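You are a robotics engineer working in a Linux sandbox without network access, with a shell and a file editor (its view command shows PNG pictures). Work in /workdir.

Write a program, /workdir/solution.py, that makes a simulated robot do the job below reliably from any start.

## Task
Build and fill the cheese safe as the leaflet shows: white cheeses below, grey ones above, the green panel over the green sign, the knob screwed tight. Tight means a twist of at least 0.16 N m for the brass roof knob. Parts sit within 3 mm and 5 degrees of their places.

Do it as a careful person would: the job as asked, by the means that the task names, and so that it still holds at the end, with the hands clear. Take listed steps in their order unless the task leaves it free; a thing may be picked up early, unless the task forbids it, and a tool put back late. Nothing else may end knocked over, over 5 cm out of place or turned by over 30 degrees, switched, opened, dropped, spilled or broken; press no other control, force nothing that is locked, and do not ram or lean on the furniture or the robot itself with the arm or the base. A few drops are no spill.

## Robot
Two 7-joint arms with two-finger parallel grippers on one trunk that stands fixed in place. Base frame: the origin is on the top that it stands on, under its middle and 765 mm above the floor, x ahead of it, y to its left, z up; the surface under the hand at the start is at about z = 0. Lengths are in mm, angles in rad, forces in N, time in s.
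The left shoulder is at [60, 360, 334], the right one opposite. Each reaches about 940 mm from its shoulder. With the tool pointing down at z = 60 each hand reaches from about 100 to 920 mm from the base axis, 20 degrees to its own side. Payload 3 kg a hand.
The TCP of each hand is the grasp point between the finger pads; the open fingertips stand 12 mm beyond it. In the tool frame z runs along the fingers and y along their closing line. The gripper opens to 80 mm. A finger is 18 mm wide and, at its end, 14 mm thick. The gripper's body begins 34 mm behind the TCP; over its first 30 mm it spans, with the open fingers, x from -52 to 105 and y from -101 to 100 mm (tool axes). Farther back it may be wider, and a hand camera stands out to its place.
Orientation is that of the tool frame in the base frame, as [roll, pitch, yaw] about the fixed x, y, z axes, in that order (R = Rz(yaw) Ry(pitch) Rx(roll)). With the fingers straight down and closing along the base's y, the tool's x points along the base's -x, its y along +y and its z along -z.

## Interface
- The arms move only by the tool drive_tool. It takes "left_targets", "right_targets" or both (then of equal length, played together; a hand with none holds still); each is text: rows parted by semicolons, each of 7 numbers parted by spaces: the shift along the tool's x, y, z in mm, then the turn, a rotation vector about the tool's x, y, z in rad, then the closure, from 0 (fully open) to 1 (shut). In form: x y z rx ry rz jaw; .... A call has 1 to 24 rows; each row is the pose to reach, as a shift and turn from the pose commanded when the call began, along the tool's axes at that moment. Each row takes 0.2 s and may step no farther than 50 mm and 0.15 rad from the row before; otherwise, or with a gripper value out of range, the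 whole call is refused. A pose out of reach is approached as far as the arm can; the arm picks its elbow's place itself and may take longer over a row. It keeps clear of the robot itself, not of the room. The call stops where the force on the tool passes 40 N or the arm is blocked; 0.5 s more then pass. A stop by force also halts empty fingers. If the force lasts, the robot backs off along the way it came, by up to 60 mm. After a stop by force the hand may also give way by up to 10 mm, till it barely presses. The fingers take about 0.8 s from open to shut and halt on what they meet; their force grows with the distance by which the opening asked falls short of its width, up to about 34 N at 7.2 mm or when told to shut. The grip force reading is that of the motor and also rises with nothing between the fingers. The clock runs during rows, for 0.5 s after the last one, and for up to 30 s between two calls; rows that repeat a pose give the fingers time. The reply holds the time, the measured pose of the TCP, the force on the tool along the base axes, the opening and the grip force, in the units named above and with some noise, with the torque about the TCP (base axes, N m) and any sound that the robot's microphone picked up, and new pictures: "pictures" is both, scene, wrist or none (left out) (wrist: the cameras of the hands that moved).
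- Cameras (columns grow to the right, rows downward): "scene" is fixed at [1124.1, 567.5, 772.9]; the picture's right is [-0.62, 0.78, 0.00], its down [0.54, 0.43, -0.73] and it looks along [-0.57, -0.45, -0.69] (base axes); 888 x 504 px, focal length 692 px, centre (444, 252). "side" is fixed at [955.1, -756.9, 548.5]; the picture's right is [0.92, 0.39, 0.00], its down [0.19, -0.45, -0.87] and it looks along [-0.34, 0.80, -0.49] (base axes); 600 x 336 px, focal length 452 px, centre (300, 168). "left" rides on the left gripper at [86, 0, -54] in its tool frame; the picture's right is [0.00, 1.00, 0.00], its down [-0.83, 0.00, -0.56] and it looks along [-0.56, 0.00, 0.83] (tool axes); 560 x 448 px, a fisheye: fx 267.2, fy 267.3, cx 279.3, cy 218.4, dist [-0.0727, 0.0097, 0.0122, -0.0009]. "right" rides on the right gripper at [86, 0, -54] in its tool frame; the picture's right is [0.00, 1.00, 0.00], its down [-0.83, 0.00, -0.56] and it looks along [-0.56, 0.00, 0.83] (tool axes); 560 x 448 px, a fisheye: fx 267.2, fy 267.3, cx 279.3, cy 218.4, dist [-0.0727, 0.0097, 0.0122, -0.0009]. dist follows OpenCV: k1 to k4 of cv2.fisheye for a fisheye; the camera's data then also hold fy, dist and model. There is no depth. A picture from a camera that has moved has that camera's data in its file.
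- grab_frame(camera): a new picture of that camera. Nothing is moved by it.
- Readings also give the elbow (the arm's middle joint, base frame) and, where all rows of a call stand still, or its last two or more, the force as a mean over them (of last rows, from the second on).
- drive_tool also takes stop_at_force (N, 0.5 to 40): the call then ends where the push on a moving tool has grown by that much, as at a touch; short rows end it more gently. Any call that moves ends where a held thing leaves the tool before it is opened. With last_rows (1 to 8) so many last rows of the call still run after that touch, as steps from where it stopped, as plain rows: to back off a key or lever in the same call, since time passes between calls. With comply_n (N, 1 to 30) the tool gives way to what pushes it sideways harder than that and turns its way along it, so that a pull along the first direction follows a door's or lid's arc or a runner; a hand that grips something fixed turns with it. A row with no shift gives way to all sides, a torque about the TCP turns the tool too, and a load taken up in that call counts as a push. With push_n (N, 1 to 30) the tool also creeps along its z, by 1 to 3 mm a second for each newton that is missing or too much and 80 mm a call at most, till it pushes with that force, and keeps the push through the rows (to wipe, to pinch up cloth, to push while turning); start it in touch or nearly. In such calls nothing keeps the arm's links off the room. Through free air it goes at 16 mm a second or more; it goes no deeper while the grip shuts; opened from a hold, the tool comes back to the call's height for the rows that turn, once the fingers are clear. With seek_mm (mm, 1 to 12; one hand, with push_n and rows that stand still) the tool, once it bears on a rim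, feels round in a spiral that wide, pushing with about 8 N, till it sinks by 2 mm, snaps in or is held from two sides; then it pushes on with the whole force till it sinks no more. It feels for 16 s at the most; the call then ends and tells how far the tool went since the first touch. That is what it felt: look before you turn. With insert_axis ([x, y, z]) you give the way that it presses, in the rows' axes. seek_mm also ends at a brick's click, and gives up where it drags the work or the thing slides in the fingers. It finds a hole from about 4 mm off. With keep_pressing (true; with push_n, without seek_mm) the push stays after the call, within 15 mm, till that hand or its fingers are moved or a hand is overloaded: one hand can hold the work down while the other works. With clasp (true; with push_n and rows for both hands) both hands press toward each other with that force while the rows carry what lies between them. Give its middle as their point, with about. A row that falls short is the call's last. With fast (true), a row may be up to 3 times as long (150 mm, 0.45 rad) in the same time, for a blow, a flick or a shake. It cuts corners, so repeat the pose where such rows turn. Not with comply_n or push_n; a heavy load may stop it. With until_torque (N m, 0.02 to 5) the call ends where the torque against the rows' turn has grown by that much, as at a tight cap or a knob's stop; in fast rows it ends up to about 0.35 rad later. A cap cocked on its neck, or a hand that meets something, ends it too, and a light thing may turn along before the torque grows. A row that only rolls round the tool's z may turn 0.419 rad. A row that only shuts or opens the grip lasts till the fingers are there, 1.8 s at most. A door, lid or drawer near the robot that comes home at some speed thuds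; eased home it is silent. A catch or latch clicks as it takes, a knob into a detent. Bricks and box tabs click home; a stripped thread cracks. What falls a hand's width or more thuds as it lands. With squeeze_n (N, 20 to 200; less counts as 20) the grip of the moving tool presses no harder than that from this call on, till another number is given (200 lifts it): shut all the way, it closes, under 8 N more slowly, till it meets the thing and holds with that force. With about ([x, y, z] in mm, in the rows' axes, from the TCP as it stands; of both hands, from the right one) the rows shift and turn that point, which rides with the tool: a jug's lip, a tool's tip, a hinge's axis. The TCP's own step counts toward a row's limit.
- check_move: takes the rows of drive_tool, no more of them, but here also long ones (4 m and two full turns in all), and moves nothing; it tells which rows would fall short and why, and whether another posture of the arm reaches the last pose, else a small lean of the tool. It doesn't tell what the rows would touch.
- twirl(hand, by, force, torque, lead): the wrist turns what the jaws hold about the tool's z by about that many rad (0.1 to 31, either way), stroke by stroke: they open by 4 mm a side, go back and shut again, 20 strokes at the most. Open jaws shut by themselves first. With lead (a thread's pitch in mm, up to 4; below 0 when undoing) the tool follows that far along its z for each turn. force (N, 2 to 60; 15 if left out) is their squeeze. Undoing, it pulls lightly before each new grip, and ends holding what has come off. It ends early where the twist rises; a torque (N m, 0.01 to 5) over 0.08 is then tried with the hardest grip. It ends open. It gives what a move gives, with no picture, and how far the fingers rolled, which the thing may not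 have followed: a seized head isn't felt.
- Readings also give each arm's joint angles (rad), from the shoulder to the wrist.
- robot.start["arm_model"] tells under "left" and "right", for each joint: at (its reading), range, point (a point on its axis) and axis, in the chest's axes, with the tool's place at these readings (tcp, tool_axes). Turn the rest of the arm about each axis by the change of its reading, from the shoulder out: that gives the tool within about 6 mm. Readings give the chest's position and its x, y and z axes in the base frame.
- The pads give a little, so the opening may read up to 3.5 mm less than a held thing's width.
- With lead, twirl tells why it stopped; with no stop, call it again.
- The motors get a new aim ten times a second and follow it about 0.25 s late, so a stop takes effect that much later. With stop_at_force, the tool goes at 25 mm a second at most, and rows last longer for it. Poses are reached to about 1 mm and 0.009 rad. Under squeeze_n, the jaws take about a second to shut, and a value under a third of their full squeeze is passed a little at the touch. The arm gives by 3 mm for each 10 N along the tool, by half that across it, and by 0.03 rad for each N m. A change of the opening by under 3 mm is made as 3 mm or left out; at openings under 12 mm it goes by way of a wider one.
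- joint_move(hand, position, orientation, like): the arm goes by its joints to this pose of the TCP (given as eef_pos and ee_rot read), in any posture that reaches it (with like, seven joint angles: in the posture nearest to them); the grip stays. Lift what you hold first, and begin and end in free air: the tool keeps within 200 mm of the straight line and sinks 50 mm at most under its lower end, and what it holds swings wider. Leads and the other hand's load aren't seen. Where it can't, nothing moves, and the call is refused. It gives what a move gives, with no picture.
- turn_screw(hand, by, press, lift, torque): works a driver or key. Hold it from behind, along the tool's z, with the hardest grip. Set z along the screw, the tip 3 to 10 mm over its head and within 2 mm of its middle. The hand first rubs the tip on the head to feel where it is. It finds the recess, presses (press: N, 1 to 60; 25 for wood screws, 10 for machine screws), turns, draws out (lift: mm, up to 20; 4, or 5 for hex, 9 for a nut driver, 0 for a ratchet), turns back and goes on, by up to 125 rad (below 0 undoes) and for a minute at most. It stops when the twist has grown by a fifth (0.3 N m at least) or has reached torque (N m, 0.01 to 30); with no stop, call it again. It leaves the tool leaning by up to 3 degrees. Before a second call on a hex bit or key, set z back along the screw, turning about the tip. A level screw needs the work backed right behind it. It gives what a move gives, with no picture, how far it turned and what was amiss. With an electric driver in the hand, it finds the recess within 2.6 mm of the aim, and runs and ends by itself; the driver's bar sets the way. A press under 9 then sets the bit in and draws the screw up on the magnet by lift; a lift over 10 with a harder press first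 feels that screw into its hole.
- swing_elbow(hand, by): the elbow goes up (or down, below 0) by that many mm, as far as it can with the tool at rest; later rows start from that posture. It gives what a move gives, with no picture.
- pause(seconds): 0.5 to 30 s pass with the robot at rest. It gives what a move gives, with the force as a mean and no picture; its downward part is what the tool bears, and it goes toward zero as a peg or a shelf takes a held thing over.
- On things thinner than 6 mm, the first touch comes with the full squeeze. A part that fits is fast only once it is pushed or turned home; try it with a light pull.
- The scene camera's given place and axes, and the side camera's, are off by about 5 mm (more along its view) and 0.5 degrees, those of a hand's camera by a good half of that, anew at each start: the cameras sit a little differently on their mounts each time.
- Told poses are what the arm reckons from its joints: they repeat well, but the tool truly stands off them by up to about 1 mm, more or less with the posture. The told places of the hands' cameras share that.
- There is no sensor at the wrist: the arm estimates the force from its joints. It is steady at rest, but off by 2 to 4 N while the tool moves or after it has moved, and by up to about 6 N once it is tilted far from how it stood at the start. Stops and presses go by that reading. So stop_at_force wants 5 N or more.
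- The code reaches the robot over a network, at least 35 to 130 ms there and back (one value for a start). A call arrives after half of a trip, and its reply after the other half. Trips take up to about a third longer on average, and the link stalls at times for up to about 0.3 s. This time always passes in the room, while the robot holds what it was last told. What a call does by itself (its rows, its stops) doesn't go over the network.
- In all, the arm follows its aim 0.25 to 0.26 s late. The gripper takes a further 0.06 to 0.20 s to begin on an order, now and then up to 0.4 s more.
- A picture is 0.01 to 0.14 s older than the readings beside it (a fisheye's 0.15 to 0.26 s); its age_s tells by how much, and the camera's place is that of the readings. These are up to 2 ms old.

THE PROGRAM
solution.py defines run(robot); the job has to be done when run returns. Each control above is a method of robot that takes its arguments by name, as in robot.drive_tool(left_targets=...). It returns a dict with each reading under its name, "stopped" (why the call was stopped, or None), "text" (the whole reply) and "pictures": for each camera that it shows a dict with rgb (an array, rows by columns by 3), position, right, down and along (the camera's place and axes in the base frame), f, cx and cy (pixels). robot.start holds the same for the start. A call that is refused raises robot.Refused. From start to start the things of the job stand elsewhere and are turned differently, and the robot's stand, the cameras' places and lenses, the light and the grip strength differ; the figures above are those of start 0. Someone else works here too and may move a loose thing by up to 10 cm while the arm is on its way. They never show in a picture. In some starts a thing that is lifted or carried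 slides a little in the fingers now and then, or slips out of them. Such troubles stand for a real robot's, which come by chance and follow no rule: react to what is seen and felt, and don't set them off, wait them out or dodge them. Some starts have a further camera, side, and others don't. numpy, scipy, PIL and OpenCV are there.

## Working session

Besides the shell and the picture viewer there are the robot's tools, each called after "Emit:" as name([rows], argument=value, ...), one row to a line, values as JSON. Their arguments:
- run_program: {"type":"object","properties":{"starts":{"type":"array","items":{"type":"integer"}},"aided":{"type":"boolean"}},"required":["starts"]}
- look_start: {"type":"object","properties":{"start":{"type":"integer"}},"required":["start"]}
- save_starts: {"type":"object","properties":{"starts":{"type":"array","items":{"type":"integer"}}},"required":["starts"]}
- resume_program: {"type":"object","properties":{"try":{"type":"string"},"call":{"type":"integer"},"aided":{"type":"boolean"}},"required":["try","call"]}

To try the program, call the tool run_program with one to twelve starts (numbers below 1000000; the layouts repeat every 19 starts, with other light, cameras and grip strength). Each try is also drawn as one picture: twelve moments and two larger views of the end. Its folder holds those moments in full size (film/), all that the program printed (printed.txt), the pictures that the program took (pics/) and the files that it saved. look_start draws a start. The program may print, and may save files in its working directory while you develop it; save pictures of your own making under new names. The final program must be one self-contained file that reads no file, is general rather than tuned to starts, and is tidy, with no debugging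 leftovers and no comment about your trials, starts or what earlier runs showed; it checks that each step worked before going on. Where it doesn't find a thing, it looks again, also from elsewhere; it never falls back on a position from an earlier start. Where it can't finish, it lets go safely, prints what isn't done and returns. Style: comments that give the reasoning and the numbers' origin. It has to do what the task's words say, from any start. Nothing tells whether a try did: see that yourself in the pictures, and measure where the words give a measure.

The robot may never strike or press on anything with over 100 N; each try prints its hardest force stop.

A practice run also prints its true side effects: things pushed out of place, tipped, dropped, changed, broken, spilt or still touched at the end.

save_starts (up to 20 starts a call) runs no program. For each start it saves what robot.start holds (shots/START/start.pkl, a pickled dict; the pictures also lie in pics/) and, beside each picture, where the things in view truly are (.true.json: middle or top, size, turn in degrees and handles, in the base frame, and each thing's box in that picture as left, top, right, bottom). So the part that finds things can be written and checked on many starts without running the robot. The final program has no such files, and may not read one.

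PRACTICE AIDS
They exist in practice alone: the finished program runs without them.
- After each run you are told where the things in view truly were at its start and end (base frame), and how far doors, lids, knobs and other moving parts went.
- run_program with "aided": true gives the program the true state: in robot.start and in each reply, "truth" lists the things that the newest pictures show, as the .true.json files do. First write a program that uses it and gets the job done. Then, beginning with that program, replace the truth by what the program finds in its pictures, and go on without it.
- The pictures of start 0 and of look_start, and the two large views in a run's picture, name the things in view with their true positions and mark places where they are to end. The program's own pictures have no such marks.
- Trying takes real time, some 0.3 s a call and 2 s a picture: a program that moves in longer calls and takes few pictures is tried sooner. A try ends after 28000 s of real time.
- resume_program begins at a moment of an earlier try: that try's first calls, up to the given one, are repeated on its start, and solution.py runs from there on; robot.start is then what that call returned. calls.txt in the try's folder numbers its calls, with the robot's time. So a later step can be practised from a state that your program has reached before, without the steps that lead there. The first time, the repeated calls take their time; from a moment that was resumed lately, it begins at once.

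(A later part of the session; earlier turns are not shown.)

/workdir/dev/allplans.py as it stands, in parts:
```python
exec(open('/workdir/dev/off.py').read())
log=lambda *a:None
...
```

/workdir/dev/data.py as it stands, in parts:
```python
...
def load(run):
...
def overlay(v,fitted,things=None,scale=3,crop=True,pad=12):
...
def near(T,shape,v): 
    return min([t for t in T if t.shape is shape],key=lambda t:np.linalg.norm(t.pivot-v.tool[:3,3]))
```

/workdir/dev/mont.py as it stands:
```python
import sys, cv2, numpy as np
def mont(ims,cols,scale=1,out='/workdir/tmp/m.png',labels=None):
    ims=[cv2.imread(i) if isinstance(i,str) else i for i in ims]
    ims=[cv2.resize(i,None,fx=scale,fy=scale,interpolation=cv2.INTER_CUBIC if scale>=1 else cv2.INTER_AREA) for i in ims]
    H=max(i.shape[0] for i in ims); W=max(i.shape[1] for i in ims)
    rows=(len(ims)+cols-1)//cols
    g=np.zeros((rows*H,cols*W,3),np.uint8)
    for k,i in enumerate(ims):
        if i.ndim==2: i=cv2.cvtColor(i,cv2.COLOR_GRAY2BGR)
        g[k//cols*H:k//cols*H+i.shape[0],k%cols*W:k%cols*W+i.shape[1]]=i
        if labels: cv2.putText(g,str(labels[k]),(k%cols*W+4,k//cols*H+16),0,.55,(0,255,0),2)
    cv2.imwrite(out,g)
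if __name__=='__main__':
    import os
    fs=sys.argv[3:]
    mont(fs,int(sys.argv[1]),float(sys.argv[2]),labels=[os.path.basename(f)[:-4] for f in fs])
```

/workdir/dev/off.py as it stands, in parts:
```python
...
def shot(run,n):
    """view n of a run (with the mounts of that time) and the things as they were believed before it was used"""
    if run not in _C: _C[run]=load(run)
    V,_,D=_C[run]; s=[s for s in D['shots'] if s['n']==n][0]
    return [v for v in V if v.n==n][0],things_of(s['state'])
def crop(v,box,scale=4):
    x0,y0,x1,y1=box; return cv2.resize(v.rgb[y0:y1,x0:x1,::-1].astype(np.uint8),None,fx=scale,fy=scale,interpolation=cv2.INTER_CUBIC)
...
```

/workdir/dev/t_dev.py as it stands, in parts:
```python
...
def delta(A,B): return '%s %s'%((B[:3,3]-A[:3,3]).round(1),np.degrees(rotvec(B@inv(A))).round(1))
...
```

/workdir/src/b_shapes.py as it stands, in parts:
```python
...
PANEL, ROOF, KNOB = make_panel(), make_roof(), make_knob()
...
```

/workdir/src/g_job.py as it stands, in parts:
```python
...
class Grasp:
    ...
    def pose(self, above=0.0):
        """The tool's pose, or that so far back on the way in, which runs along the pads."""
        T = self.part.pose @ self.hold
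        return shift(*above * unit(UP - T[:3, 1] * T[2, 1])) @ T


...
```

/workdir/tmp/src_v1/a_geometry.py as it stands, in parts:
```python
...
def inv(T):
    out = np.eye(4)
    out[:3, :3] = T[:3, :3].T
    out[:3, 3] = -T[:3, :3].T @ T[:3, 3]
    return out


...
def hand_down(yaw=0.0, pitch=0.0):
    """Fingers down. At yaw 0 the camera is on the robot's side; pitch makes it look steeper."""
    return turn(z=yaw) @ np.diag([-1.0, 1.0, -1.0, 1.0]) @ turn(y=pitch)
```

```bash
cd /workdir && sed -n 271,520p src/g_job.py; cat dev/guard.py dev/t_dev.py dev/lg.sh dev/off.py
```

```text
        low = part.skin[:, 2].max() - grasp.pose()[2, 3] + 24
        views = [self.travel(arm, grasp.pose(low + 55), look=True)]
        share = self.sight(part, views, FLAT if part.flat else leeway(3, 0.02, 0.02, 0.05))
        views.append(arm.move(grasp.pose(low), step=25, look=True))
        self.sight(part, views, FLAT if part.flat else LOOSE, share)
        arm.settle(grasp.pose(low - 4), np.zeros(3), 0.6)
        way = grasp.pose()[:3, 3] - grasp.pose(low - 4)[:3, 3]
        if arm.feel(shift(*way) @ arm.aim, 7, step=10):
            raise Trouble("the fingers met something beside the %s" % part.name)
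        share, pose = self.scene.trial(arm.look(), part, part.pose, leeway(2, 0.02, 0.02, 0.05))
        log('  between %.2f' % share, delta(part.pose, pose))  #D
        if share < 0.35 or apart(pose, part.pose)[0] > 3.5:
            raise Trouble("the %s is not between the fingers" % part.name)
        # Cheese is held with the softest grip there is.
        arm.grip(0, squeeze_n=20 if part.shape is CHEESE else 200)
        log('  grip', arm.opening, arm.reply[arm.name + '_finger_force'], arm.force)  #D
        if not grasp.width - 4 < arm.opening < grasp.width + 2:
            raise Trouble("the fingers did not close on the %s" % part.name)
        arm.held, arm.in_hand, arm.width = part, inv(arm.pose) @ part.pose, arm.opening
        self.see_held(arm, arm.move(shift(*unit(-way) * 25) @ arm.aim, step=6, look=True))

    # ------------------------------------------------------------ setting it in

    def see_held(self, arm, view):
        """Fit the held part. One picture tells its height worse than the grasp did, so it
        counts as having slid down or swung between the pads only if that fits clearly better."""
        part, scene = arm.held, self.scene
        share, pose = scene.trial(view, part, part.pose, leeway(2, 0.03, 0.02, 0.03))
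        fits = [(share + 0.08, pose)]
        for drop, swing in itertools.product((0, 5, 10), (0, -0.1, 0.1)):
            start = shift(z=-drop) @ arm.pose @ turn(y=swing) @ arm.in_hand
            fits.append(scene.trial(view, part, start, leeway(1, 4, 0.1, 0.03)))
        old = part.pose; best = max(fits[1:], key=lambda f: f[0])  #D
        share, part.pose = max(fits, key=lambda f: f[0])
        log('  held %.2f' % (fits[0][0] - 0.08), delta(old, pose), 'SLID' if part.pose is not pose else 'free', '%.2f' % best[0], delta(old, best[1]))  #D
        if share < SEEN:
            part.pose = arm.pose @ arm.in_hand
            raise Trouble("the %s is not in the hand as it was" % part.name)
        arm.in_hand = inv(arm.pose) @ part.pose

    def see_safe(self, view):
        old = self.scene.base.pose
        share = self.scene.refine_safe([view], leeway(3, 0.3, 0.002, 0.02))
        log('  safe %.2f' % share, delta(old, self.scene.base.pose))  #D
        if share < SEEN:
            self.scene.put_base(old)
            raise Trouble("the safe is not where it was")

    def height(self, arm, goal):
        """How far the held part is above the pose goal."""
        return arm.held.pivot[2] - carry(goal, arm.held.shape.pivot)[2]

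    def lower(self, arm, goal, entry):
        """Lower the held part till it bears on something. Stops act 0.25 s late, so it creeps
        where it may touch. Cheese dents from 7 N on and is let go just short of its place."""
        legs = [(0.3, 2)] if arm.held.shape is CHEESE else [(entry - 3, 1), (3, 4), (-4, 1)]
        for height, pace in legs:
            way = self.height(arm, goal) - height
            if way > 0 and (arm.feel(shift(z=-way) @ arm.aim, 7, pace) or self.height(arm, goal) > height + 2):
                break
        log('  down: h %.1f' % self.height(arm, goal), arm.force)  #D

    def let_go(self, arm):
        """Open and rise; returns the view of what was left there."""
        arm.grip(arm.width + 12)
        arm.held = None
        return arm.move(shift(z=8) @ arm.aim, shift(z=45) @ arm.aim, step=15, look=True)

    def place(self, arm, step):
        part, scene = arm.held, self.scene
        hold = inv(arm.in_hand)
        effort, seat = min(self.set_downs(arm, step, part, hold, arm.width, least=-1),
                           key=lambda o: o[0] + 0.3 * abs(arm.roll(scene.base.pose @ o[1] @ hold) - arm.roll(arm.aim)))
        if effort == np.inf:
            self.chances = 0
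            raise Trouble("the %s cannot be set in as it is held" % part.name)

        def over(height):
            return shift(z=step.entry + height) @ scene.base.pose @ seat @ inv(arm.in_hand)

        def see(view):
            self.see_held(arm, view)
            self.see_safe(view)

        def is_in():
            # The knob goes half way down the stud before its thread begins.
            limit = 9 if part.shape is KNOB else min(2.5, step.entry - 2)
            return self.height(arm, scene.base.pose @ seat) < limit

        self.begin(arm, over(-step.entry))
        # Cheese passes the tab beside its ring; the roof would hide the safe and looks from aside.
        first = over(36 if part.shape is CHEESE else 20) @ shift(x=-35 * (part.shape is ROOF))
        see(self.travel(arm, first, look=True))
        if step.play < 1 and part.shape is not ROOF:
            see(arm.move(over(3), step=10, look=True))
        # What bears on a rim is looked at again, and then tried a little to each side.
        for x, y in ((0, 0), (0, 0), (0.9, 0), (-0.9, 0), (0, 0.8), (0, -0.8)):
            arm.settle(over(2.5) @ shift(x, y), carry(arm.in_hand @ inv(seat) @ step.seat, np.zeros(3)), step.play / 2.5)
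            log('  settled', delta(scene.base.pose @ seat, part.pose))  #D
            self.lower(arm, scene.base.pose @ seat, step.entry)
            if not is_in():
                see(arm.look())
            if is_in():
                break
            arm.move(shift(z=step.entry + 3 - self.height(arm, scene.base.pose @ seat)) @ arm.aim, step=5)
        else:
            raise Trouble("the %s does not go in" % part.name)
        if part.shape is KNOB:
            self.tighten(arm)
        view = self.let_go(arm)
        part.pose, part.flat = scene.base.pose @ seat, False
        self.confirm(view, step, part, seat)

    def tighten(self, arm):
        """The thread is six turns long. A twist that rises within the first two means that the
        knob is cocked. The twist reads up to 0.08 N m off, hence 0.25 for the 0.16 asked."""
        rolled = 0.0
        for _ in range(8):
            angle, stopped = arm.twirl(15, 0.25)
            rolled += angle
            if stopped and rolled > 4 * np.pi:
                return
            if stopped:
                arm.twirl(-rolled - 3, 0.25)
                rolled = 0.0
            if rolled > 20 * np.pi:
                break
        self.let_go(arm)
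        raise Trouble("the knob does not come tight")

    def confirm(self, view, step, part, seat):
        """The part is in if the picture fits no other pose clearly better than its seat.
        The knob has already shown by its twist that it is."""
        scene = self.scene
        self.see_safe(view)
        seated = scene.trial(view, part, scene.base.pose @ seat, leeway(0.6, 0.4, 0.01, 0.2 if part.shape is KNOB else 0.01))[0]
        free, part.pose = scene.trial(view, part, scene.base.pose @ seat, LOOSE)
        log('  check %.2f free %.2f' % (seated, free), delta(scene.base.pose @ seat, part.pose))  #D
        if seated < max(SEEN, free - 0.15) and part.shape is not KNOB:
            raise Trouble("the %s does not sit in its place" % part.name)
        part.seat, part.pose, step.done = seat, scene.base.pose @ seat, True

    def spare_place(self, arm):
        """A pose in which the held part can stand upright, out of the way."""
        part, hold = arm.held, inv(arm.in_hand)
        turns = [turn(z=k * np.pi / 6) @ up for k in range(12) for up in (part.shape.twins[0], part.shape.twins[-1])]
        for spot in self.scene.free_spots(part):
            goals = [spot @ T for T in turns if (T @ hold)[2, 2] < -0.4]
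            efforts = [self.effort(arm, [shift(z=z) @ goal @ hold for z in (0, 20, 60)], arm.width + 12, [part])
                       + 0.3 * abs(arm.roll(goal @ hold) - arm.roll(arm.aim)) for goal in goals]
            if min(efforts, default=np.inf) < 5:
                return goals[np.argmin(efforts)]
        raise Trouble("there is no free spot for the %s" % part.name)

    def set_aside(self, arm):
        part, goal = arm.held, self.spare_place(arm)
        log('  aside', part.name, show(goal))  #D
        self.begin(arm, goal @ inv(arm.in_hand))
        self.see_held(arm, self.travel(arm, shift(z=20) @ goal @ inv(arm.in_hand), look=True))
        arm.move(shift(z=6) @ goal @ inv(arm.in_hand), step=6)
        self.lower(arm, goal, 3)
        if self.height(arm, goal) > 3:
            raise Trouble("the %s met something on the free spot" % part.name)
        part.flat = True
        view = self.let_go(arm)
        part.pose = goal
        self.sight(part, [view], FLAT)

    # ------------------------------------------------------------ the steps

    def advance(self, step):
        """One go at a step, from wherever the last one ended."""
        scene = self.scene
        arm = next((arm for arm in self.arms if arm.held), None)
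        if not arm:
            parts = [t for t in scene.loose() if t.name == step.name]
            if not parts:
                raise Trouble("no %s is in sight" % step.name)
            for part in parts:
                # A part that a doubtful picture disowned may sit in its place after all.
                if part.shape is not KNOB and part.shape.distance(carry(inv(scene.base.pose @ step.seat), part.skin)).max() < 2:
                    part.seat, step.done = step.seat, True
                    return
            grasp = self.plan(parts, step)
            self.chances = 2 if grasp else 0
            grasp = grasp or self.plan_room(parts)
            if not grasp:
                raise Trouble("no %s can be reached" % step.name)
            arm = grasp.arm
            self.pick(grasp)
        if self.chances:
            self.chances -= 1
            self.place(arm, step)
        else:
            self.set_aside(arm)

    def do(self, step):
        """After any trouble the hands back off and the table is looked over anew."""
        for _ in range(10):
            try:
                if self.unsure:
                    self.take_stock()
                self.advance(step)
            except (Trouble, self.robot.Refused) as trouble:
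                print("%s: %s; looking again." % (step.name, trouble))
                self.failed += self.trying
                self.trying, self.unsure = [], True
            if step.done:
                break
        return step.done

    def finish(self):
        """Whatever is still held is put down, and the hands go clear."""
        for arm, action in itertools.product(self.arms, (self.back_off, self.put_down, self.park)):
            try:
                action(arm)
            except (Trouble, self.robot.Refused) as trouble:
                print("While clearing up: %s." % trouble)

    def put_down(self, arm):
        try:
            if arm.held:
                self.set_aside(arm)
        finally:
            if arm.held:
                arm.feel(shift(z=-arm.held.skin[:, 2].min()) @ arm.aim, 7)
                self.let_go(arm)


def run(robot):
    job = Job(robot)
    for step in job.steps:
        if not job.do(step):
            break
    job.finish()
    undone = [step.name for step in job.steps if not step.done]
    print("Not done: %s." % ", ".join(undone) if undone else "The cheese safe is built and filled, and its knob is tight.")


import pickle, time, os
np.set_printoptions(precision=2, suppress=True, linewidth=170)
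class Budget(BaseException): pass
class Guard:
    """dev only: call budget + log"""
    def __init__(s,robot,limit): s._r=robot; s._n=0; s._limit=limit; s.start=robot.start; s.Refused=robot.Refused; s.shots=[]; s.t0=time.time(); s.last=robot.start
    def __getattr__(s,k):
        f=getattr(s._r,k)
        def g(**kw):
            s._n+=1
            if s._n>s._limit: raise Budget()
            r=f(**kw); s.last=r
            for c,p in (r.get('pictures') or {}).items(): s.shots.append(dict(n=s._n,cam=c,pic=p,read={a:b for a,b in r.items() if a!='pictures'}))
            return r
        return g
import json
G=None
def log(*a): print(*a,flush=True)
def show(T): return '%s yaw %.1f tilt %.1f'%(T[:3,3].round(1),np.degrees(yaw_of(T)),np.degrees(tilt_of(T)))
def delta(A,B): return '%s %s'%((B[:3,3]-A[:3,3]).round(1),np.degrees(rotvec(B@inv(A))).round(1))
SHAPES={s.name:s for s in (BASE,DISH,SHELF,CHEESE,POST,PANEL,ROOF,KNOB,RACK,TRAY,LEAFLET)}
def state(job):
    T=job.scene.things
    return dict(things=[(t.shape.name,t.name,t.pose,t.seat) for t in T],flat=[t.flat for t in T],wood=job.scene.wood,done=[s.done for s in job.steps],
                mounts={a.name:a.mount for a in job.arms},arms={a.name:(a.aim,a.jaw) for a in job.arms},n=G._n,unsure=job.unsure,surveys=job.surveys,chances=job.chances,
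                held={a.name:(T.index(a.held),a.in_hand,a.width) for a in job.arms if a.held})
def restore(job,st):
    for k,(sh,name,pose,seat) in enumerate(st['things']):
        t=Thing(SHAPES[sh],pose); t.name=name; t.seat=seat; job.scene.things.append(t); t.flat=st['flat'][k] if 'flat' in st else seat is None
    if job.scene.parts(BASE): job.scene.base=job.scene.parts(BASE)[0]
    job.scene.wood=st['wood']; job.unsure=st.get('unsure',False); job.surveys=st.get('surveys',1); job.chances=st.get('chances',0)
    for s,k in zip(job.steps,st['done']): s.done=k is not None and k is not False
    for a in job.arms:
        a.mount=st['mounts'][a.name]; a.aim,a.jaw=st['arms'][a.name]
        if a.name in st.get('held',{}): k,a.in_hand,a.width=st['held'][a.name]; a.held=job.scene.things[k]
def run(robot):
    global G
    cfg=json.load(open('/workdir/tmp/cfg.json'))
    G=Guard(robot,cfg.get('budget',1100)); states={}
    start=robot.start
    if cfg.get('resume'):
        D=pickle.load(open('/workdir/runs/%s/shots.pkl'%cfg['resume'][0],'rb')); start=D['start']
        G.start={**start,**{k:v for k,v in robot.start.items() if k!='pictures'}}
    job=Job(G); look=Arm.view; tally=[]
    def spy(arm):
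        v=look(arm); G.shots[-1]['state']=state(job); return v
    Arm.view=spy
    def marked(name):
        f=getattr(Job,name)
        def g(self,*a):
            states[G._n]=state(job); log('===',name,*[x.name for x in a],'call',G._n,'t %.0f real %.0f'%(G.last['clock'],time.time()-G.t0))
            try: return f(self,*a)
            except Trouble as e: tally.append('%s@%d'%(e,G._n)); raise
        setattr(Job,name,g)
    marked('advance'); marked('take_stock')
    try:
        if cfg.get('resume'): G._n=cfg['resume'][1]; restore(job,D['states'][G._n])
        if cfg.get('pre'): exec(cfg['pre'],globals(),locals())
        for k,step in enumerate(job.steps[:cfg.get('steps',99)]):
            if not step.done and not job.do(step): break
        job.finish()
    except Budget as e: log('BUDGET','call',G._n)
    finally:
        pickle.dump(dict(shots=G.shots,start=start,states=states,mounts={a.name:a.mount for a in job.arms}),open('shots.pkl','wb'))
        print('\n'*0+' '*300); print('done %d/16 real %.0f'%(sum(s.done for s in job.steps),time.time()-G.t0),tally)
#!/bin/bash
# lg.sh run from_call to_call
awk -v a=$2 -v b=$3 '/^===/{for(i=1;i<=NF;i++) if($i=="call") c=$(i+1)} c>=a && c<=b' /workdir/runs/$1/printed.txt | grep -v "^      elbow" | sed 's/stopped in row \([0-9]*\) ([a-z]* hand): the force on the tool changed by as much as was asked.*short/touch r\1 short/; s/  */ /g; s/\[ /[/g; s/ \]/]/g' | cut -c1-${4:-170}
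exec(open('/workdir/dev/data.py').read())
_show=show
exec(open('/workdir/dev/guard.py').read()); exec(open('/workdir/dev/t_dev.py').read())
def job_at(run,call=None):
    D=pickle.load(open(f'/workdir/runs/{run}/shots.pkl','rb'))
    class R: start=D['start']
    job=Job(R); restore(job,D['states'][call if call else max(D['states'])]); 
    for a in job.arms: a.pose=a.aim
    return job,D
def layout(n):
    """a Job with the true things of layout n"""
    st=pickle.load(open(f'/workdir/shots/{n}/start.pkl','rb'))
    class R: start=st
    job=Job(R); T={}
    for f in glob.glob(f'/workdir/shots/{n}/pics/*.true.json'):
        for t in json.load(open(f))['things']: T[(t['name'],tuple(t['centre']))]=t
    for (name,c),t in T.items():
        k=name.split()[-1]; sh=SHAPES[k]; th=Thing(sh,shift(*c)@turn(z=rad(t['yaw']))@shift(z=-t['size'][2]/2))
        if k=='cheese': th.name='white cheese' if 'white' in name else 'grey cheese'
        if k=='panel': th.name='green panel' if 'green' in name else 'plain panel'
        job.scene.things.append(th)
    sc=job.scene; sc.base=sc.parts(BASE)[0]
    P=sc.parts(POST); m=np.mean([p.pose[:3,3] for p in P],0)
    rack=Thing(RACK,shift(m[0],m[1],0)@turn(z=yaw_of(sc.parts(PANEL)[0].pose)-np.pi/2)@shift(y=40)); sc.things+=[rack,Thing(TRAY,shift(m[0]-14,rack.pose[1,3]-607)@turn(z=-0.02))]
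    L=pickle.load(open('/workdir/tmp/leaf.pkl','rb')); l,k=L.get(n,(shift(355,55),L[4][1]))
    sc.things+=[Thing(LEAFLET,l),Thing(KNOB,k)]
    return job
_C={}
def shot(run,n):
    """view n of a run (with the mounts of that time) and the things as they were believed before it was used"""
    if run not in _C: _C[run]=load(run)
    V,_,D=_C[run]; s=[s for s in D['shots'] if s['n']==n][0]
    return [v for v in V if v.n==n][0],things_of(s['state'])
def crop(v,box,scale=4):
    x0,y0,x1,y1=box; return cv2.resize(v.rgb[y0:y1,x0:x1,::-1].astype(np.uint8),None,fx=scale,fy=scale,interpolation=cv2.INTER_CUBIC)
def measure(groups,build,par,freepar,sig=(2.5,1.5,1,.8,.8),parsd=3):
    """groups: list of (views, pose, leeway, other things). Joint fit of dims and poses."""
    par=dict(par); th=[Thing(build(par),g[1].copy()) for g in groups]; m=len(freepar)
    n=m+6*len(th); stiff=1/np.concatenate([np.full(m,parsd*1.)]+[g[2] for g in groups])**2; moved=np.zeros(n)
    for sigma in sig:
      for it in range(3):
        sh=build(par); N=np.diag(stiff); b=-stiff*moved; alt=[]
        for k in freepar:
            for e in (1e-3,-1e-3):
                s2=build({**par,k:par[k]+e})
                if len(s2.points)==len(sh.points): break
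            alt.append((s2,e))
        for gi,(t,g) in enumerate(zip(th,groups)):
            t.shape=sh
            for v in g[0]:
                tr=Trace(v,t,[t]+list(g[3]),np.ceil(2.5*sigma+2))
                if not len(tr.local): continue
                way,tot,P,uv=tr.pull(sigma); G=tr.gradient(P,uv)
                eye=carry(inv(t.pose),v.eye); allp=sh.edges_from(eye)[0]
                idx=np.argmin(np.linalg.norm(tr.local[:,None]-allp[None],axis=2),1); J=np.zeros((len(way),n))
                for k,(s2,e) in enumerate(alt):
                    a2=s2.edges_from(eye)[0]
                    if len(a2)==len(allp): J[:,k]=(((a2-allp)[idx]/e)@t.pose[:3,:3].T*G).sum(1)
                o=m+6*gi; R=t.pose[:3,:3]; J[:,o:o+6]=np.c_[G@R,np.cross(P-t.pose[:3,3],G)@R]
                w=tr.weight*tot/(tot+.15)/max(sigma,1)**2
                N+=J.T@(J*w[:,None]); b+=J.T@(way*w)
        s=np.linalg.solve(N,b); moved+=s
        for k,nm in enumerate(freepar): par[nm]+=s[k]
        for gi,t in enumerate(th): q=s[m+6*gi:m+6*gi+6]; t.pose=t.pose@shift(*q[:3])@turn(*q[3:])
    sd=np.sqrt(np.diag(np.linalg.inv(N)))[:m]
    print({k:'%.2f+-%.2f'%(par[k],e) for k,e in zip(freepar,sd)})
    for t,g in zip(th,groups): t.shape=build(par); print('   ',show(t.pose),'%.2f'%support(g[0],t,[t]+list(g[3]))[0])
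    return par,th
def flat(T,z): return shift(T[0,3],T[1,3],z)@turn(z=yaw_of(T))
def fk(start,name,q):
    m=start['arm_model'][name]; M=np.eye(4); P=[]; A=[]
    for p,a,d in zip(m['point'],m['axis'],np.array(q)-m['at']):
        P.append(carry(M,p)+[0,0,334]); A.append(M[:3,:3]@a); M=M@shift(*p)@turn(*unit(a)*d)@shift(*-np.array(p))
    return np.array(P),np.array(A)
def swivel(sh,e,w):
    n=unit(w-sh); up=unit(UP-n*n[2]); d=unit((e-sh)-n*((e-sh)@n)); return np.degrees(np.arctan2(np.cross(up,d)@n,up@d))
```

```bash
cd /workdir && ls runs && cat dev/data.py
```

```text
002_start0
003_start0
004_start0
005_start0
006_start19
006_start20
007_start19
007_start20
008_start21
008_start22
008_start23
008_start24
008_start25
008_start26
008_start27
008_start28
008_start29
009_start21
010_start21
011_start21
012_start21
013_start21
014_start21
015_start21
016_start21
017_start21
018_start20
018_start24
018_start30
019_start24
020_start24
021_start20
021_start21
021_start28
021_start31
021_start32
021_start33
import sys,glob,pickle,time,json,os
sys.path.insert(0,'/workdir/dev')
for f in sorted(glob.glob('/workdir/src/*.py')): exec(compile(open(f).read(),f,'exec'),globals())
from mont import mont
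np.set_printoptions(precision=2, suppress=True, linewidth=170)
def toolpose(r,h):
    T=shift(*r[h+'_eef_pos']); T[:3,:3]=Rotation.from_euler('xyz',r[h+'_ee_rot']).as_matrix(); return T
def load(run):
    D=pickle.load(open(f'/workdir/runs/{run}/shots.pkl','rb')); st=D['start']
    mount={h:inv(toolpose(st,h))@camera_pose(st['pictures'][h]) for h in('left','right')}
    if 'mounts' in D: mount=D['mounts']
    V=[]
    for s in D['shots']:
        h=s['cam']
        if h not in mount: continue
        T=toolpose(s['read'],h); v=View(s['pic'],h,T@mount[h]); v.tool=T; v.n=s['n']
        v.blockers=[(HAND[:2],T)]+[(FINGER,T@F) for F in finger_poses(s['read'][h+'_opening'])]
        V.append(v)
    n=int(run.split('start')[1].split('_')[0])%19
    p=f'/workdir/shots/{n}/pics/000_scene.true.json'
    truth=json.load(open(p))['things'] if os.path.exists(p) else []
    return V,truth,D
def overlay(v,fitted,things=None,scale=3,crop=True,pad=12):
    im=cv2.resize(v.rgb[...,::-1].astype(np.uint8),None,fx=scale,fy=scale,interpolation=cv2.INTER_CUBIC); U=[]
    for t in fitted:
        tr=Trace(v,t,list(things or [])+[x for x in fitted if x not in (things or [])],4)
        if not len(tr.local): continue
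        w=tr.pull(0.9)[1]; U.append(tr.uv)
        for uv,k in zip(tr.uv,w):
            cv2.circle(im,tuple(np.round(((uv+.5)*scale-.5)*16).astype(int)),16,(0,255,0) if k>.3 else (255,0,255),-1,cv2.LINE_AA,4)
    if crop and U:
        U=np.vstack(U); a=np.maximum(U.min(0)-pad,0).astype(int)*scale; b=(U.max(0)+pad).astype(int)*scale
        im=im[a[1]:b[1],a[0]:b[0]]
    return im
def fitsize(im,w=560,h=480):
    k=min(w/im.shape[1],h/im.shape[0]); return cv2.resize(im,None,fx=k,fy=k,interpolation=cv2.INTER_AREA if k<1 else cv2.INTER_CUBIC)
def show(T): return '%s yaw %.1f tilt %.1f'%(T[:3,3],np.degrees(yaw_of(T)),np.degrees(tilt_of(T)))
SURVEYS=['007_start19','007_start20']+[f'008_start{k}' for k in range(21,30)]
SHAPES={s.name:s for s in (BASE,DISH,SHELF,CHEESE,POST,PANEL,ROOF,KNOB,RACK,TRAY,LEAFLET)}
def things_of(st):
    T=[]
    for sh,name,pose,seat in st['things']:
        t=Thing(SHAPES[sh],pose.copy()); t.name=name; t.seat=seat; T.append(t)
    return T
def near(T,shape,v): 
    return min([t for t in T if t.shape is shape],key=lambda t:np.linalg.norm(t.pivot-v.tool[:3,3]))
```

```bash
cd /workdir && grep -n "^===\|looking again\|While\|^done" runs/021_start20/printed.txt | cut -c1-150
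```

```text
1:=== take_stock call 0 t 0 real 0
16:=== advance dish call 32 t 64 real 92
32:=== advance white cheese call 52 t 117 real 147
46:=== advance white cheese call 71 t 160 real 192
59:=== advance shelf call 88 t 196 real 231
75:=== advance grey cheese call 111 t 242 real 280
90:=== advance grey cheese call 132 t 287 real 330
103:=== advance post call 149 t 325 real 372
119:=== advance post call 171 t 369 real 429
135:=== advance post call 195 t 418 real 502
151:=== advance post call 217 t 462 real 564
167:=== advance plain panel call 239 t 507 real 629
207:plain panel: the plain panel does not go in; looking again.
208:=== take_stock call 299 t 620 real 776
209:=== advance plain panel call 308 t 641 real 805
244:plain panel: the plain panel does not go in; looking again.
245:=== take_stock call 364 t 759 real 981
246:=== advance plain panel call 375 t 781 real 1015
249:plain panel: the left arm did not arrive (out of reach); looking again.
250:=== take_stock call 380 t 799 real 1040
252:=== advance plain panel call 392 t 825 real 1076
255:plain panel: the left arm did not arrive (out of reach); looking again.
256:=== take_stock call 397 t 845 real 1101
258:=== advance plain panel call 407 t 870 real 1133
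261:plain panel: the left arm did not arrive (out of reach); looking again.
262:=== take_stock call 412 t 889 real 1157
264:=== advance plain panel call 424 t 916 real 1190
268:plain panel: the left arm did not arrive (out of reach); looking again.
269:=== take_stock call 430 t 935 real 1216
271:=== advance plain panel call 442 t 963 real 1251
274:plain panel: the left arm did not arrive (out of reach); looking again.
275:=== take_stock call 447 t 983 real 1275
277:=== advance plain panel call 457 t 1006 real 1304
281:plain panel: the left arm did not arrive (out of reach); looking again.
282:=== take_stock call 463 t 1026 real 1328
284:=== advance plain panel call 475 t 1052 real 1361
287:plain panel: the left arm did not arrive (out of reach); looking again.
288:=== take_stock call 480 t 1071 real 1387
290:=== advance plain panel call 492 t 1098 real 1423
293:plain panel: the left arm did not arrive (out of reach); looking again.
298:While clearing up: the left arm did not arrive (out of reach).
301:done 10/16 real 1471 ['the plain panel does not go in@299', 'the plain panel does not go in@364', 'the left arm did not arrive (out of reach)@380'
```

```bash
cd /workdir && bash dev/lg.sh 021_start20 239 400 190; tail -12 runs/021_start20/printed.txt | cut -c1-250; sed -n '375,382p' runs/021_start20/calls.txt | cut -c1-400
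```

```text
=== advance plain panel call 239 t 507 real 629
plan plain panel for seat left [691.7 413.3 8.] yaw 91.7 tilt 0.0 hand .5] yaw -88.3 tilt 0.0 open 22 cost 0.4
 look 0.81 [0.5 -0.1 0.] [0. -0. 0.2]
 look 0.76 [-0.1 0. 0.] [0. -0. 0.1]
 between 0.85 [0.3 0. -0.] [0.2 -0.2 0.]
 grip 5.3 30.8 [0.3 0.7 0.3]
 held 0.67 [2.5 0.3 0.] [0.3 -0.4 1.] free 0.73 [3.1 -9.9 5.3] [-7.2 -1.1 0.7]
 held 0.51 [0.1 -0.6 -0.] [-0.5 -0. -0.4] SLID 0.60 [-7.6 -0.1 4.3] [-0.2 6.1 -0.5]
 safe 0.71 [0.5 0.2 -0.] [0.3 -0.1 0.2]
 held 0.61 [3.1 -0.4 0.] [-0.2 -1.6 -0.2] free 0.62 [0.2 -0.1 0.7] [-0. -0. -0.]
 safe 0.72 [-0.3 0. -0.] [0. 0.1 0.1]
 settled [-0.5 0.6 96.6] [0.2 -0. -0.]
 down: h 93.6 [-0.7 0.4 4.6]
 held 0.61 [-0.5 0.2 -0.] [0.2 0.2 0.2] free 0.67 [-6.6 0.3 5.7] [0.8 7.3 0.7]
 safe 0.69 [-0.2 -0.1 0.2] [-0. 0.2 -0.3]
 settled [0.1 0.4 96.3] [0. -0.3 -0.1]
 stop: touch r3 short [0.2 -0.1 83.5] [-0. -0.3 -0.1] F [1.7 0.8 0.4] T [0.02, 0.0, 0.05] 
 down: h 88.0 [1.7 0.8 0.4]
 held 0.55 [4.9 -0.7 0.1] [-0.4 -1.9 0.3] free 0.57 [0.1 -0.4 6.4] [0.3 0.8 0.7]
 safe 0.70 [0.3 0.1 -0.1] [-0. -0.2 0.1]
 settled [0.3 0.3 96.5] [0.1 0. 0.1]
 stop: touch r4 short [-0.5 0.3 80.2] [0.1 -0.4 0.1] F [0.6 -0.1 0.7] T [-0.01, -0.13, 0.09] 
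 down: h 83.0 [0.6 -0.1 0.7]
 held 0.47 [1.5 -0.1 -0.] [0.1 -1.4 0.3] SLID 0.65 [7.3 -0.7 9.] [0.6 -3.9 1.]
 safe 0.71 [-0.5 0.1 -0.1] [0. 0. 0.]
 settled [-0.9 0.2 97.2] [0.2 0.5 -0.1]
 stop: touch r4 short [-0.5 0.3 81.3] [0.3 -0. 0.] F [-0.5 1.3 0.6] T [-0.2, -0.14, -0.04] 
 down: h 85.6 [-0.5 1.3 0.6]
 held 0.67 [2.6 -0.1 -0.] [-0.2 -0.9 -0.3] free 0.67 [7.4 -0.5 1.3] [-0.5 -4.6 -0.3]
 safe 0.69 [0.4 -0. -0.] [0. -0. 0.1]
 settled [0.3 -1.2 96.9] [-0.1 0.5 -0.3]
 stop: touch r5 short [1. -0.5 79.6] [-0.2 0.3 -0.3] F [-0.6 0.7 -0.6] T [-0.08, -0.29, 0.04] 
 down: h 82.9 [-0.6 0.7 -0.6]
 held 0.69 [2.6 0.2 -0.] [-0.3 -0.6 -0.8] free 0.73 [12.1 -0.8 -8.7] [-1.1 -8.6 -0.7]
 safe 0.69 [-0. -0.1 0.3] [0.1 -0. 0.]
 settled [0.4 1. 96.5] [-0.3 0.3 0.2]
 stop: touch r7 short [-0.4 0.2 71.6] [-0.1 0.1 0.2] F [0.1 0.4 1.1] T [0.02, -0.22, 0.05] 
 down: h 74.4 [0.1 0.4 1.1]
 held 0.67 [2.8 -0.5 0.] [-0.3 -0.9 -0.1] free 0.69 [12.5 -1.3 1.6] [-0.9 -8.9 -0.1]
 safe 0.68 [-0.3 -0.4 -0.5] [-0.4 -0.1 0.3]
plain panel: the plain panel does not go in; looking again.
=== take_stock call 299 t 620 real 776
=== advance plain panel call 308 t 641 real 805
 held 0.65 [3.4 -0.4 0.] [-0.2 -1.8 0.] free 0.69 [11.4 -1.1 -7.6] [-0.6 -7.2 0.]
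 safe 0.67 [0.1 -0.2 0.2] [0.1 -0.1 0.2]
 held 0.65 [2.3 -0.1 0.] [-0.1 -1. -0.1] free 0.71 [8.6 -0.6 -10.7] [-0.5 -6.9 -0.1]
 safe 0.70 [-0.2 0. 0.2] [-0. 0. -0.]
 settled [0.1 -0. 96.7] [0.3 0.1 -0.]
 stop: touch r7 short [0.1 0.7 68.5] [-0.2 -0.2 0.1] F [-1.5 0.1 -0.5] T [0.01, -0.35, -0.03] 
 down: h 71.2 [-1.5 0.1 -0.5]
 held 0.64 [4.7 -0.9 0.1] [-0.2 -1.8 0.4] free 0.67 [10. -1.3 4.7] [-0.4 -5.8 0.4]
 safe 0.66 [-0.3 0.2 -0.3] [-0.1 0. 0.3]
 settled [0.2 -0. 96.4] [0.3 0.5 0.]
 stop: touch r8 short [0. -0. 66.2] [0.2 -0.2 0.] F [-1.6 0.7 -0.3] T [-0.16, -0.39, 0.19] 
 down: h 69.6 [-1.6 0.7 -0.3]
 held 0.61 [4.3 -0.5 0.] [-0.3 -2. -0.1] free 0.67 [9.7 -0.9 3.1] [-0.6 -6. -0.1]
 safe 0.66 [0.2 -0.5 -0.2] [-0.1 0. -0.]
 settled [0.6 0. 96.8] [0.2 0.4 -0.]
 stop: touch r8 short [0.2 -0.5 65.2] [0.1 0.4 0.1] F [0.3 0.1 -0.8] T [-0.05, -0.09, 0.07] 
 down: h 67.6 [0.3 0.1 -0.8]
 held 0.60 [4.7 -0.6 0.] [-0.2 -2.2 0.1] free 0.65 [7.8 -0.8 1.6] [-0.5 -5.9 0.1]
 safe 0.65 [0.3 0.3 -0.1] [0.1 -0.1 -0.1]
 settled [-1. 0.3 96.9] [-0. 0. -0.2]
 stop: touch r9 short [-0. -0.2 58.4] [-0.2 -0.3 -0.1] F [1.4 0.2 0.5] T [-0.13, -0.06, 0.16] 
 down: h 64.8 [1.4 0.2 0.5]
 held 0.68 [4.3 -0.3 0.1] [-0.2 -1.7 -0.] free 0.72 [9.3 -0.7 2.5] [-0.5 -5.8 -0.]
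 safe 0.67 [-0.3 -0.2 0.3] [-0.2 -0. 0.3]
 settled [0.3 -1.2 96.5] [0.1 0.5 0.1]
 stop: touch r9 short [-0.2 0.3 61.1] [0.1 0.4 0.] F [-0.1 -0.2 1.7] T [0.04, -0.39, 0.2] 
 down: h 64.8 [-0.1 -0.2 1.7]
 held 0.64 [3.2 -0.2 0.] [-0.1 -1.3 -0.] free 0.68 [9.9 -0.6 1.6] [-0.4 -6.5 -0.1]
 safe 0.64 [-0.2 0.3 -0.] [0.1 0.1 -0.1]
 settled [0.3 0.8 96.4] [-0.1 0.1 -0.4]
 stop: touch r9 short [1.3 -0.2 61.9] [-0.1 -0. -0.4] F [2.5 0.7 -0.2] T [-0.15, 0.06, 0.18] 
 down: h 65.1 [2.5 0.7 -0.2]
 held 0.70 [1.1 -0.3 0.] [-0.1 -0.2 0.1] free 0.74 [12.1 -1.2 -3.1] [-0.7 -7.9 0.1]
 safe 0.66 [-0.2 -0.1 -0.2] [0.1 0.1 -0.2]
plain panel: the plain panel does not go in; looking again.
=== take_stock call 364 t 759 real 981
=== advance plain panel call 375 t 781 real 1015
 aside plain panel [650. -180. 8.] yaw 150.0 tilt 0.0
plain panel: the left arm did not arrive (out of reach); looking again.
=== take_stock call 380 t 799 real 1040
=== advance plain panel call 392 t 825 real 1076
 aside plain panel [650. -180. 8.] yaw 120.0 tilt 0.0
plain panel: the left arm did not arrive (out of reach); looking again.
=== take_stock call 397 t 845 real 1101
=== advance plain panel call 492 t 1098 real 1423
  aside plain panel [ 650. -180.    8.] yaw 90.0 tilt 0.0
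  held 0.71 [-0.1  2.2  0. ] [ 0.9  0.  -0. ] free 0.76 [-0.1  9.6  2.1] [ 6.6  0.  -0. ]
plain panel: the left arm did not arrive (out of reach); looking again.
  aside plain panel [ 630. -180.    8.] yaw -150.0 tilt 0.0
      elbow 0.47 -> 0.42 in 1.2 s [-0.7 -0.4 -0.3] [ 0.2 -0.2  0.3] aim [-0.  -0.5 -0.1] [ 0.3 -0.2 -0. ] None [ 1.   1.1 -0.4  1.1  0.   0.9  1.3]
  held 0.66 [ 0.6  0.2 -0. ] [-0.1 -0.1  0.1] free 0.71 [-6.2 -3.7 -5.5] [-2.5  4.1  0.1]
      stop: stopped in row 3 (left hand): the force on the tool changed by as much as was asked; the commanded pose now lies on the row's line, as far along as th short [-0.4  1.5 26.8] [0.1 0.4 0.1] F [ 0.7 -0.1  2.7] T [-0.01, -0.03, 0.03] 
While clearing up: the left arm did not arrive (out of reach).
      elbow 0.36 -> 0.13 in 1.4 s [-0.1 -0.2 -0.1] [0. 0. 0.] aim [-0.1 -0.2 -0.1] [0. 0. 0.] None [ 0.1 -0.5 -0.3  2.6 -0.1  1.  -0.1]
                                                                                                                                                                                                                                                          
done 10/16 real 1471 ['the plain panel does not go in@299', 'the plain panel does not go in@364', 'the left arm did not arrive (out of reach)@380', 'the left arm did not arrive (out of reach)@397', 'the left arm did not arrive (out of reach)@412', 't
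375 780.9 s drive_tool
376 786.2 s drive_tool
377 792.8 s drive_tool
378 795.2 s drive_tool
379 796.7 s swing_elbow
380 798.7 s drive_tool
381 801.3 s drive_tool
382 806.8 s drive_tool
```

```bash
cd /workdir && cat > tmp/v1.py <<'EOF'
exec(open('/workdir/dev/off.py').read())
run='021_start20'
V,_,D=load(run)
S=[s for s in D['shots'] if 239<=s['n']<=300]
print([s['n'] for s in S])
ims=[]
for s in S[2:11]:
    v=[v for v in V if v.n==s['n']][0]
    im=crop(v,(200,130,360,400),3); cv2.putText(im,str(s['n']),(5,20),0,0.7,(0,0,255),2); ims.append(im)
cv2.imwrite('tmp/m.png',np.hstack(ims[:4]))
EOF
python tmp/v1.py
```

```text
[239, 241, 242, 245, 247, 249, 250, 257, 266, 275, 280, 289, 298]
```

View /workdir/tmp/m.png

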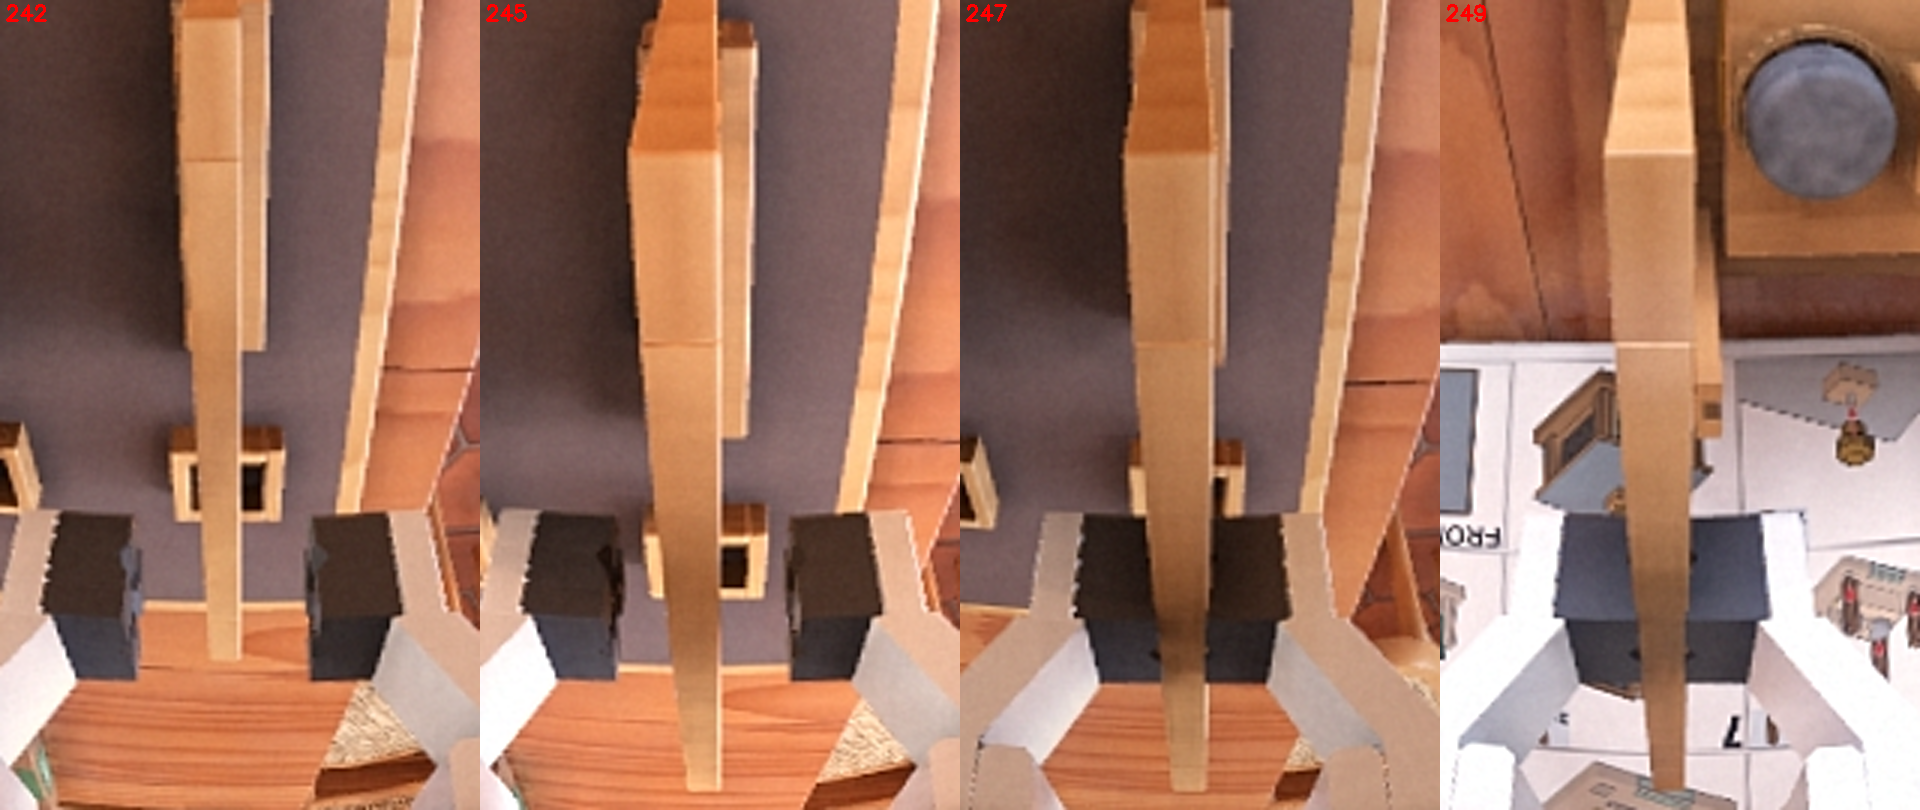

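```bash
cd /workdir && cat > tmp/v1.py <<'EOF'
exec(open('/workdir/dev/off.py').read())
run='021_start20'
ims=[]
for n in (245,247,249,250,257,266):
    v,T=shot(run,n); p=near(T,PANEL,v)
    im=overlay(v,[p],T,scale=3,crop=False)[30*3:410*3,225*3:325*3].copy(); cv2.putText(im,str(n),(5,20),0,0.7,(0,0,255),2); ims.append(im)
    print(n, delta(hand_down(),hand_down()@inv(v.tool)@p.pose@hand_down()), (inv(v.tool)@v.pose)[:3,3])
cv2.imwrite('tmp/m.png',np.hstack(ims))
EOF
python tmp/v1.py
```

```text
245 [  0.7  -1.1 -89.6] [   0.6   -0.3 -179.8] [ 86.24   1.98 -51.26]
247 [  0.7  -1.1 -89.5] [   0.6   -0.3 -179.8] [ 86.24   1.98 -51.26]
249 [  0.4   1.4 -89.5] [   0.1    0.4 -178.8] [ 86.24   1.98 -51.26]
250 [  7.9   2.3 -85.1] [   9.5    1.6 -179. ] [ 86.24   1.98 -51.26]
257 [  4.8   2.4 -85.4] [   7.1    1.7 -179.3] [ 86.24   1.98 -51.26]
266 [  5.3   2.2 -85.4] [   7.5    1.5 -179.2] [ 86.24   1.98 -51.26]
```

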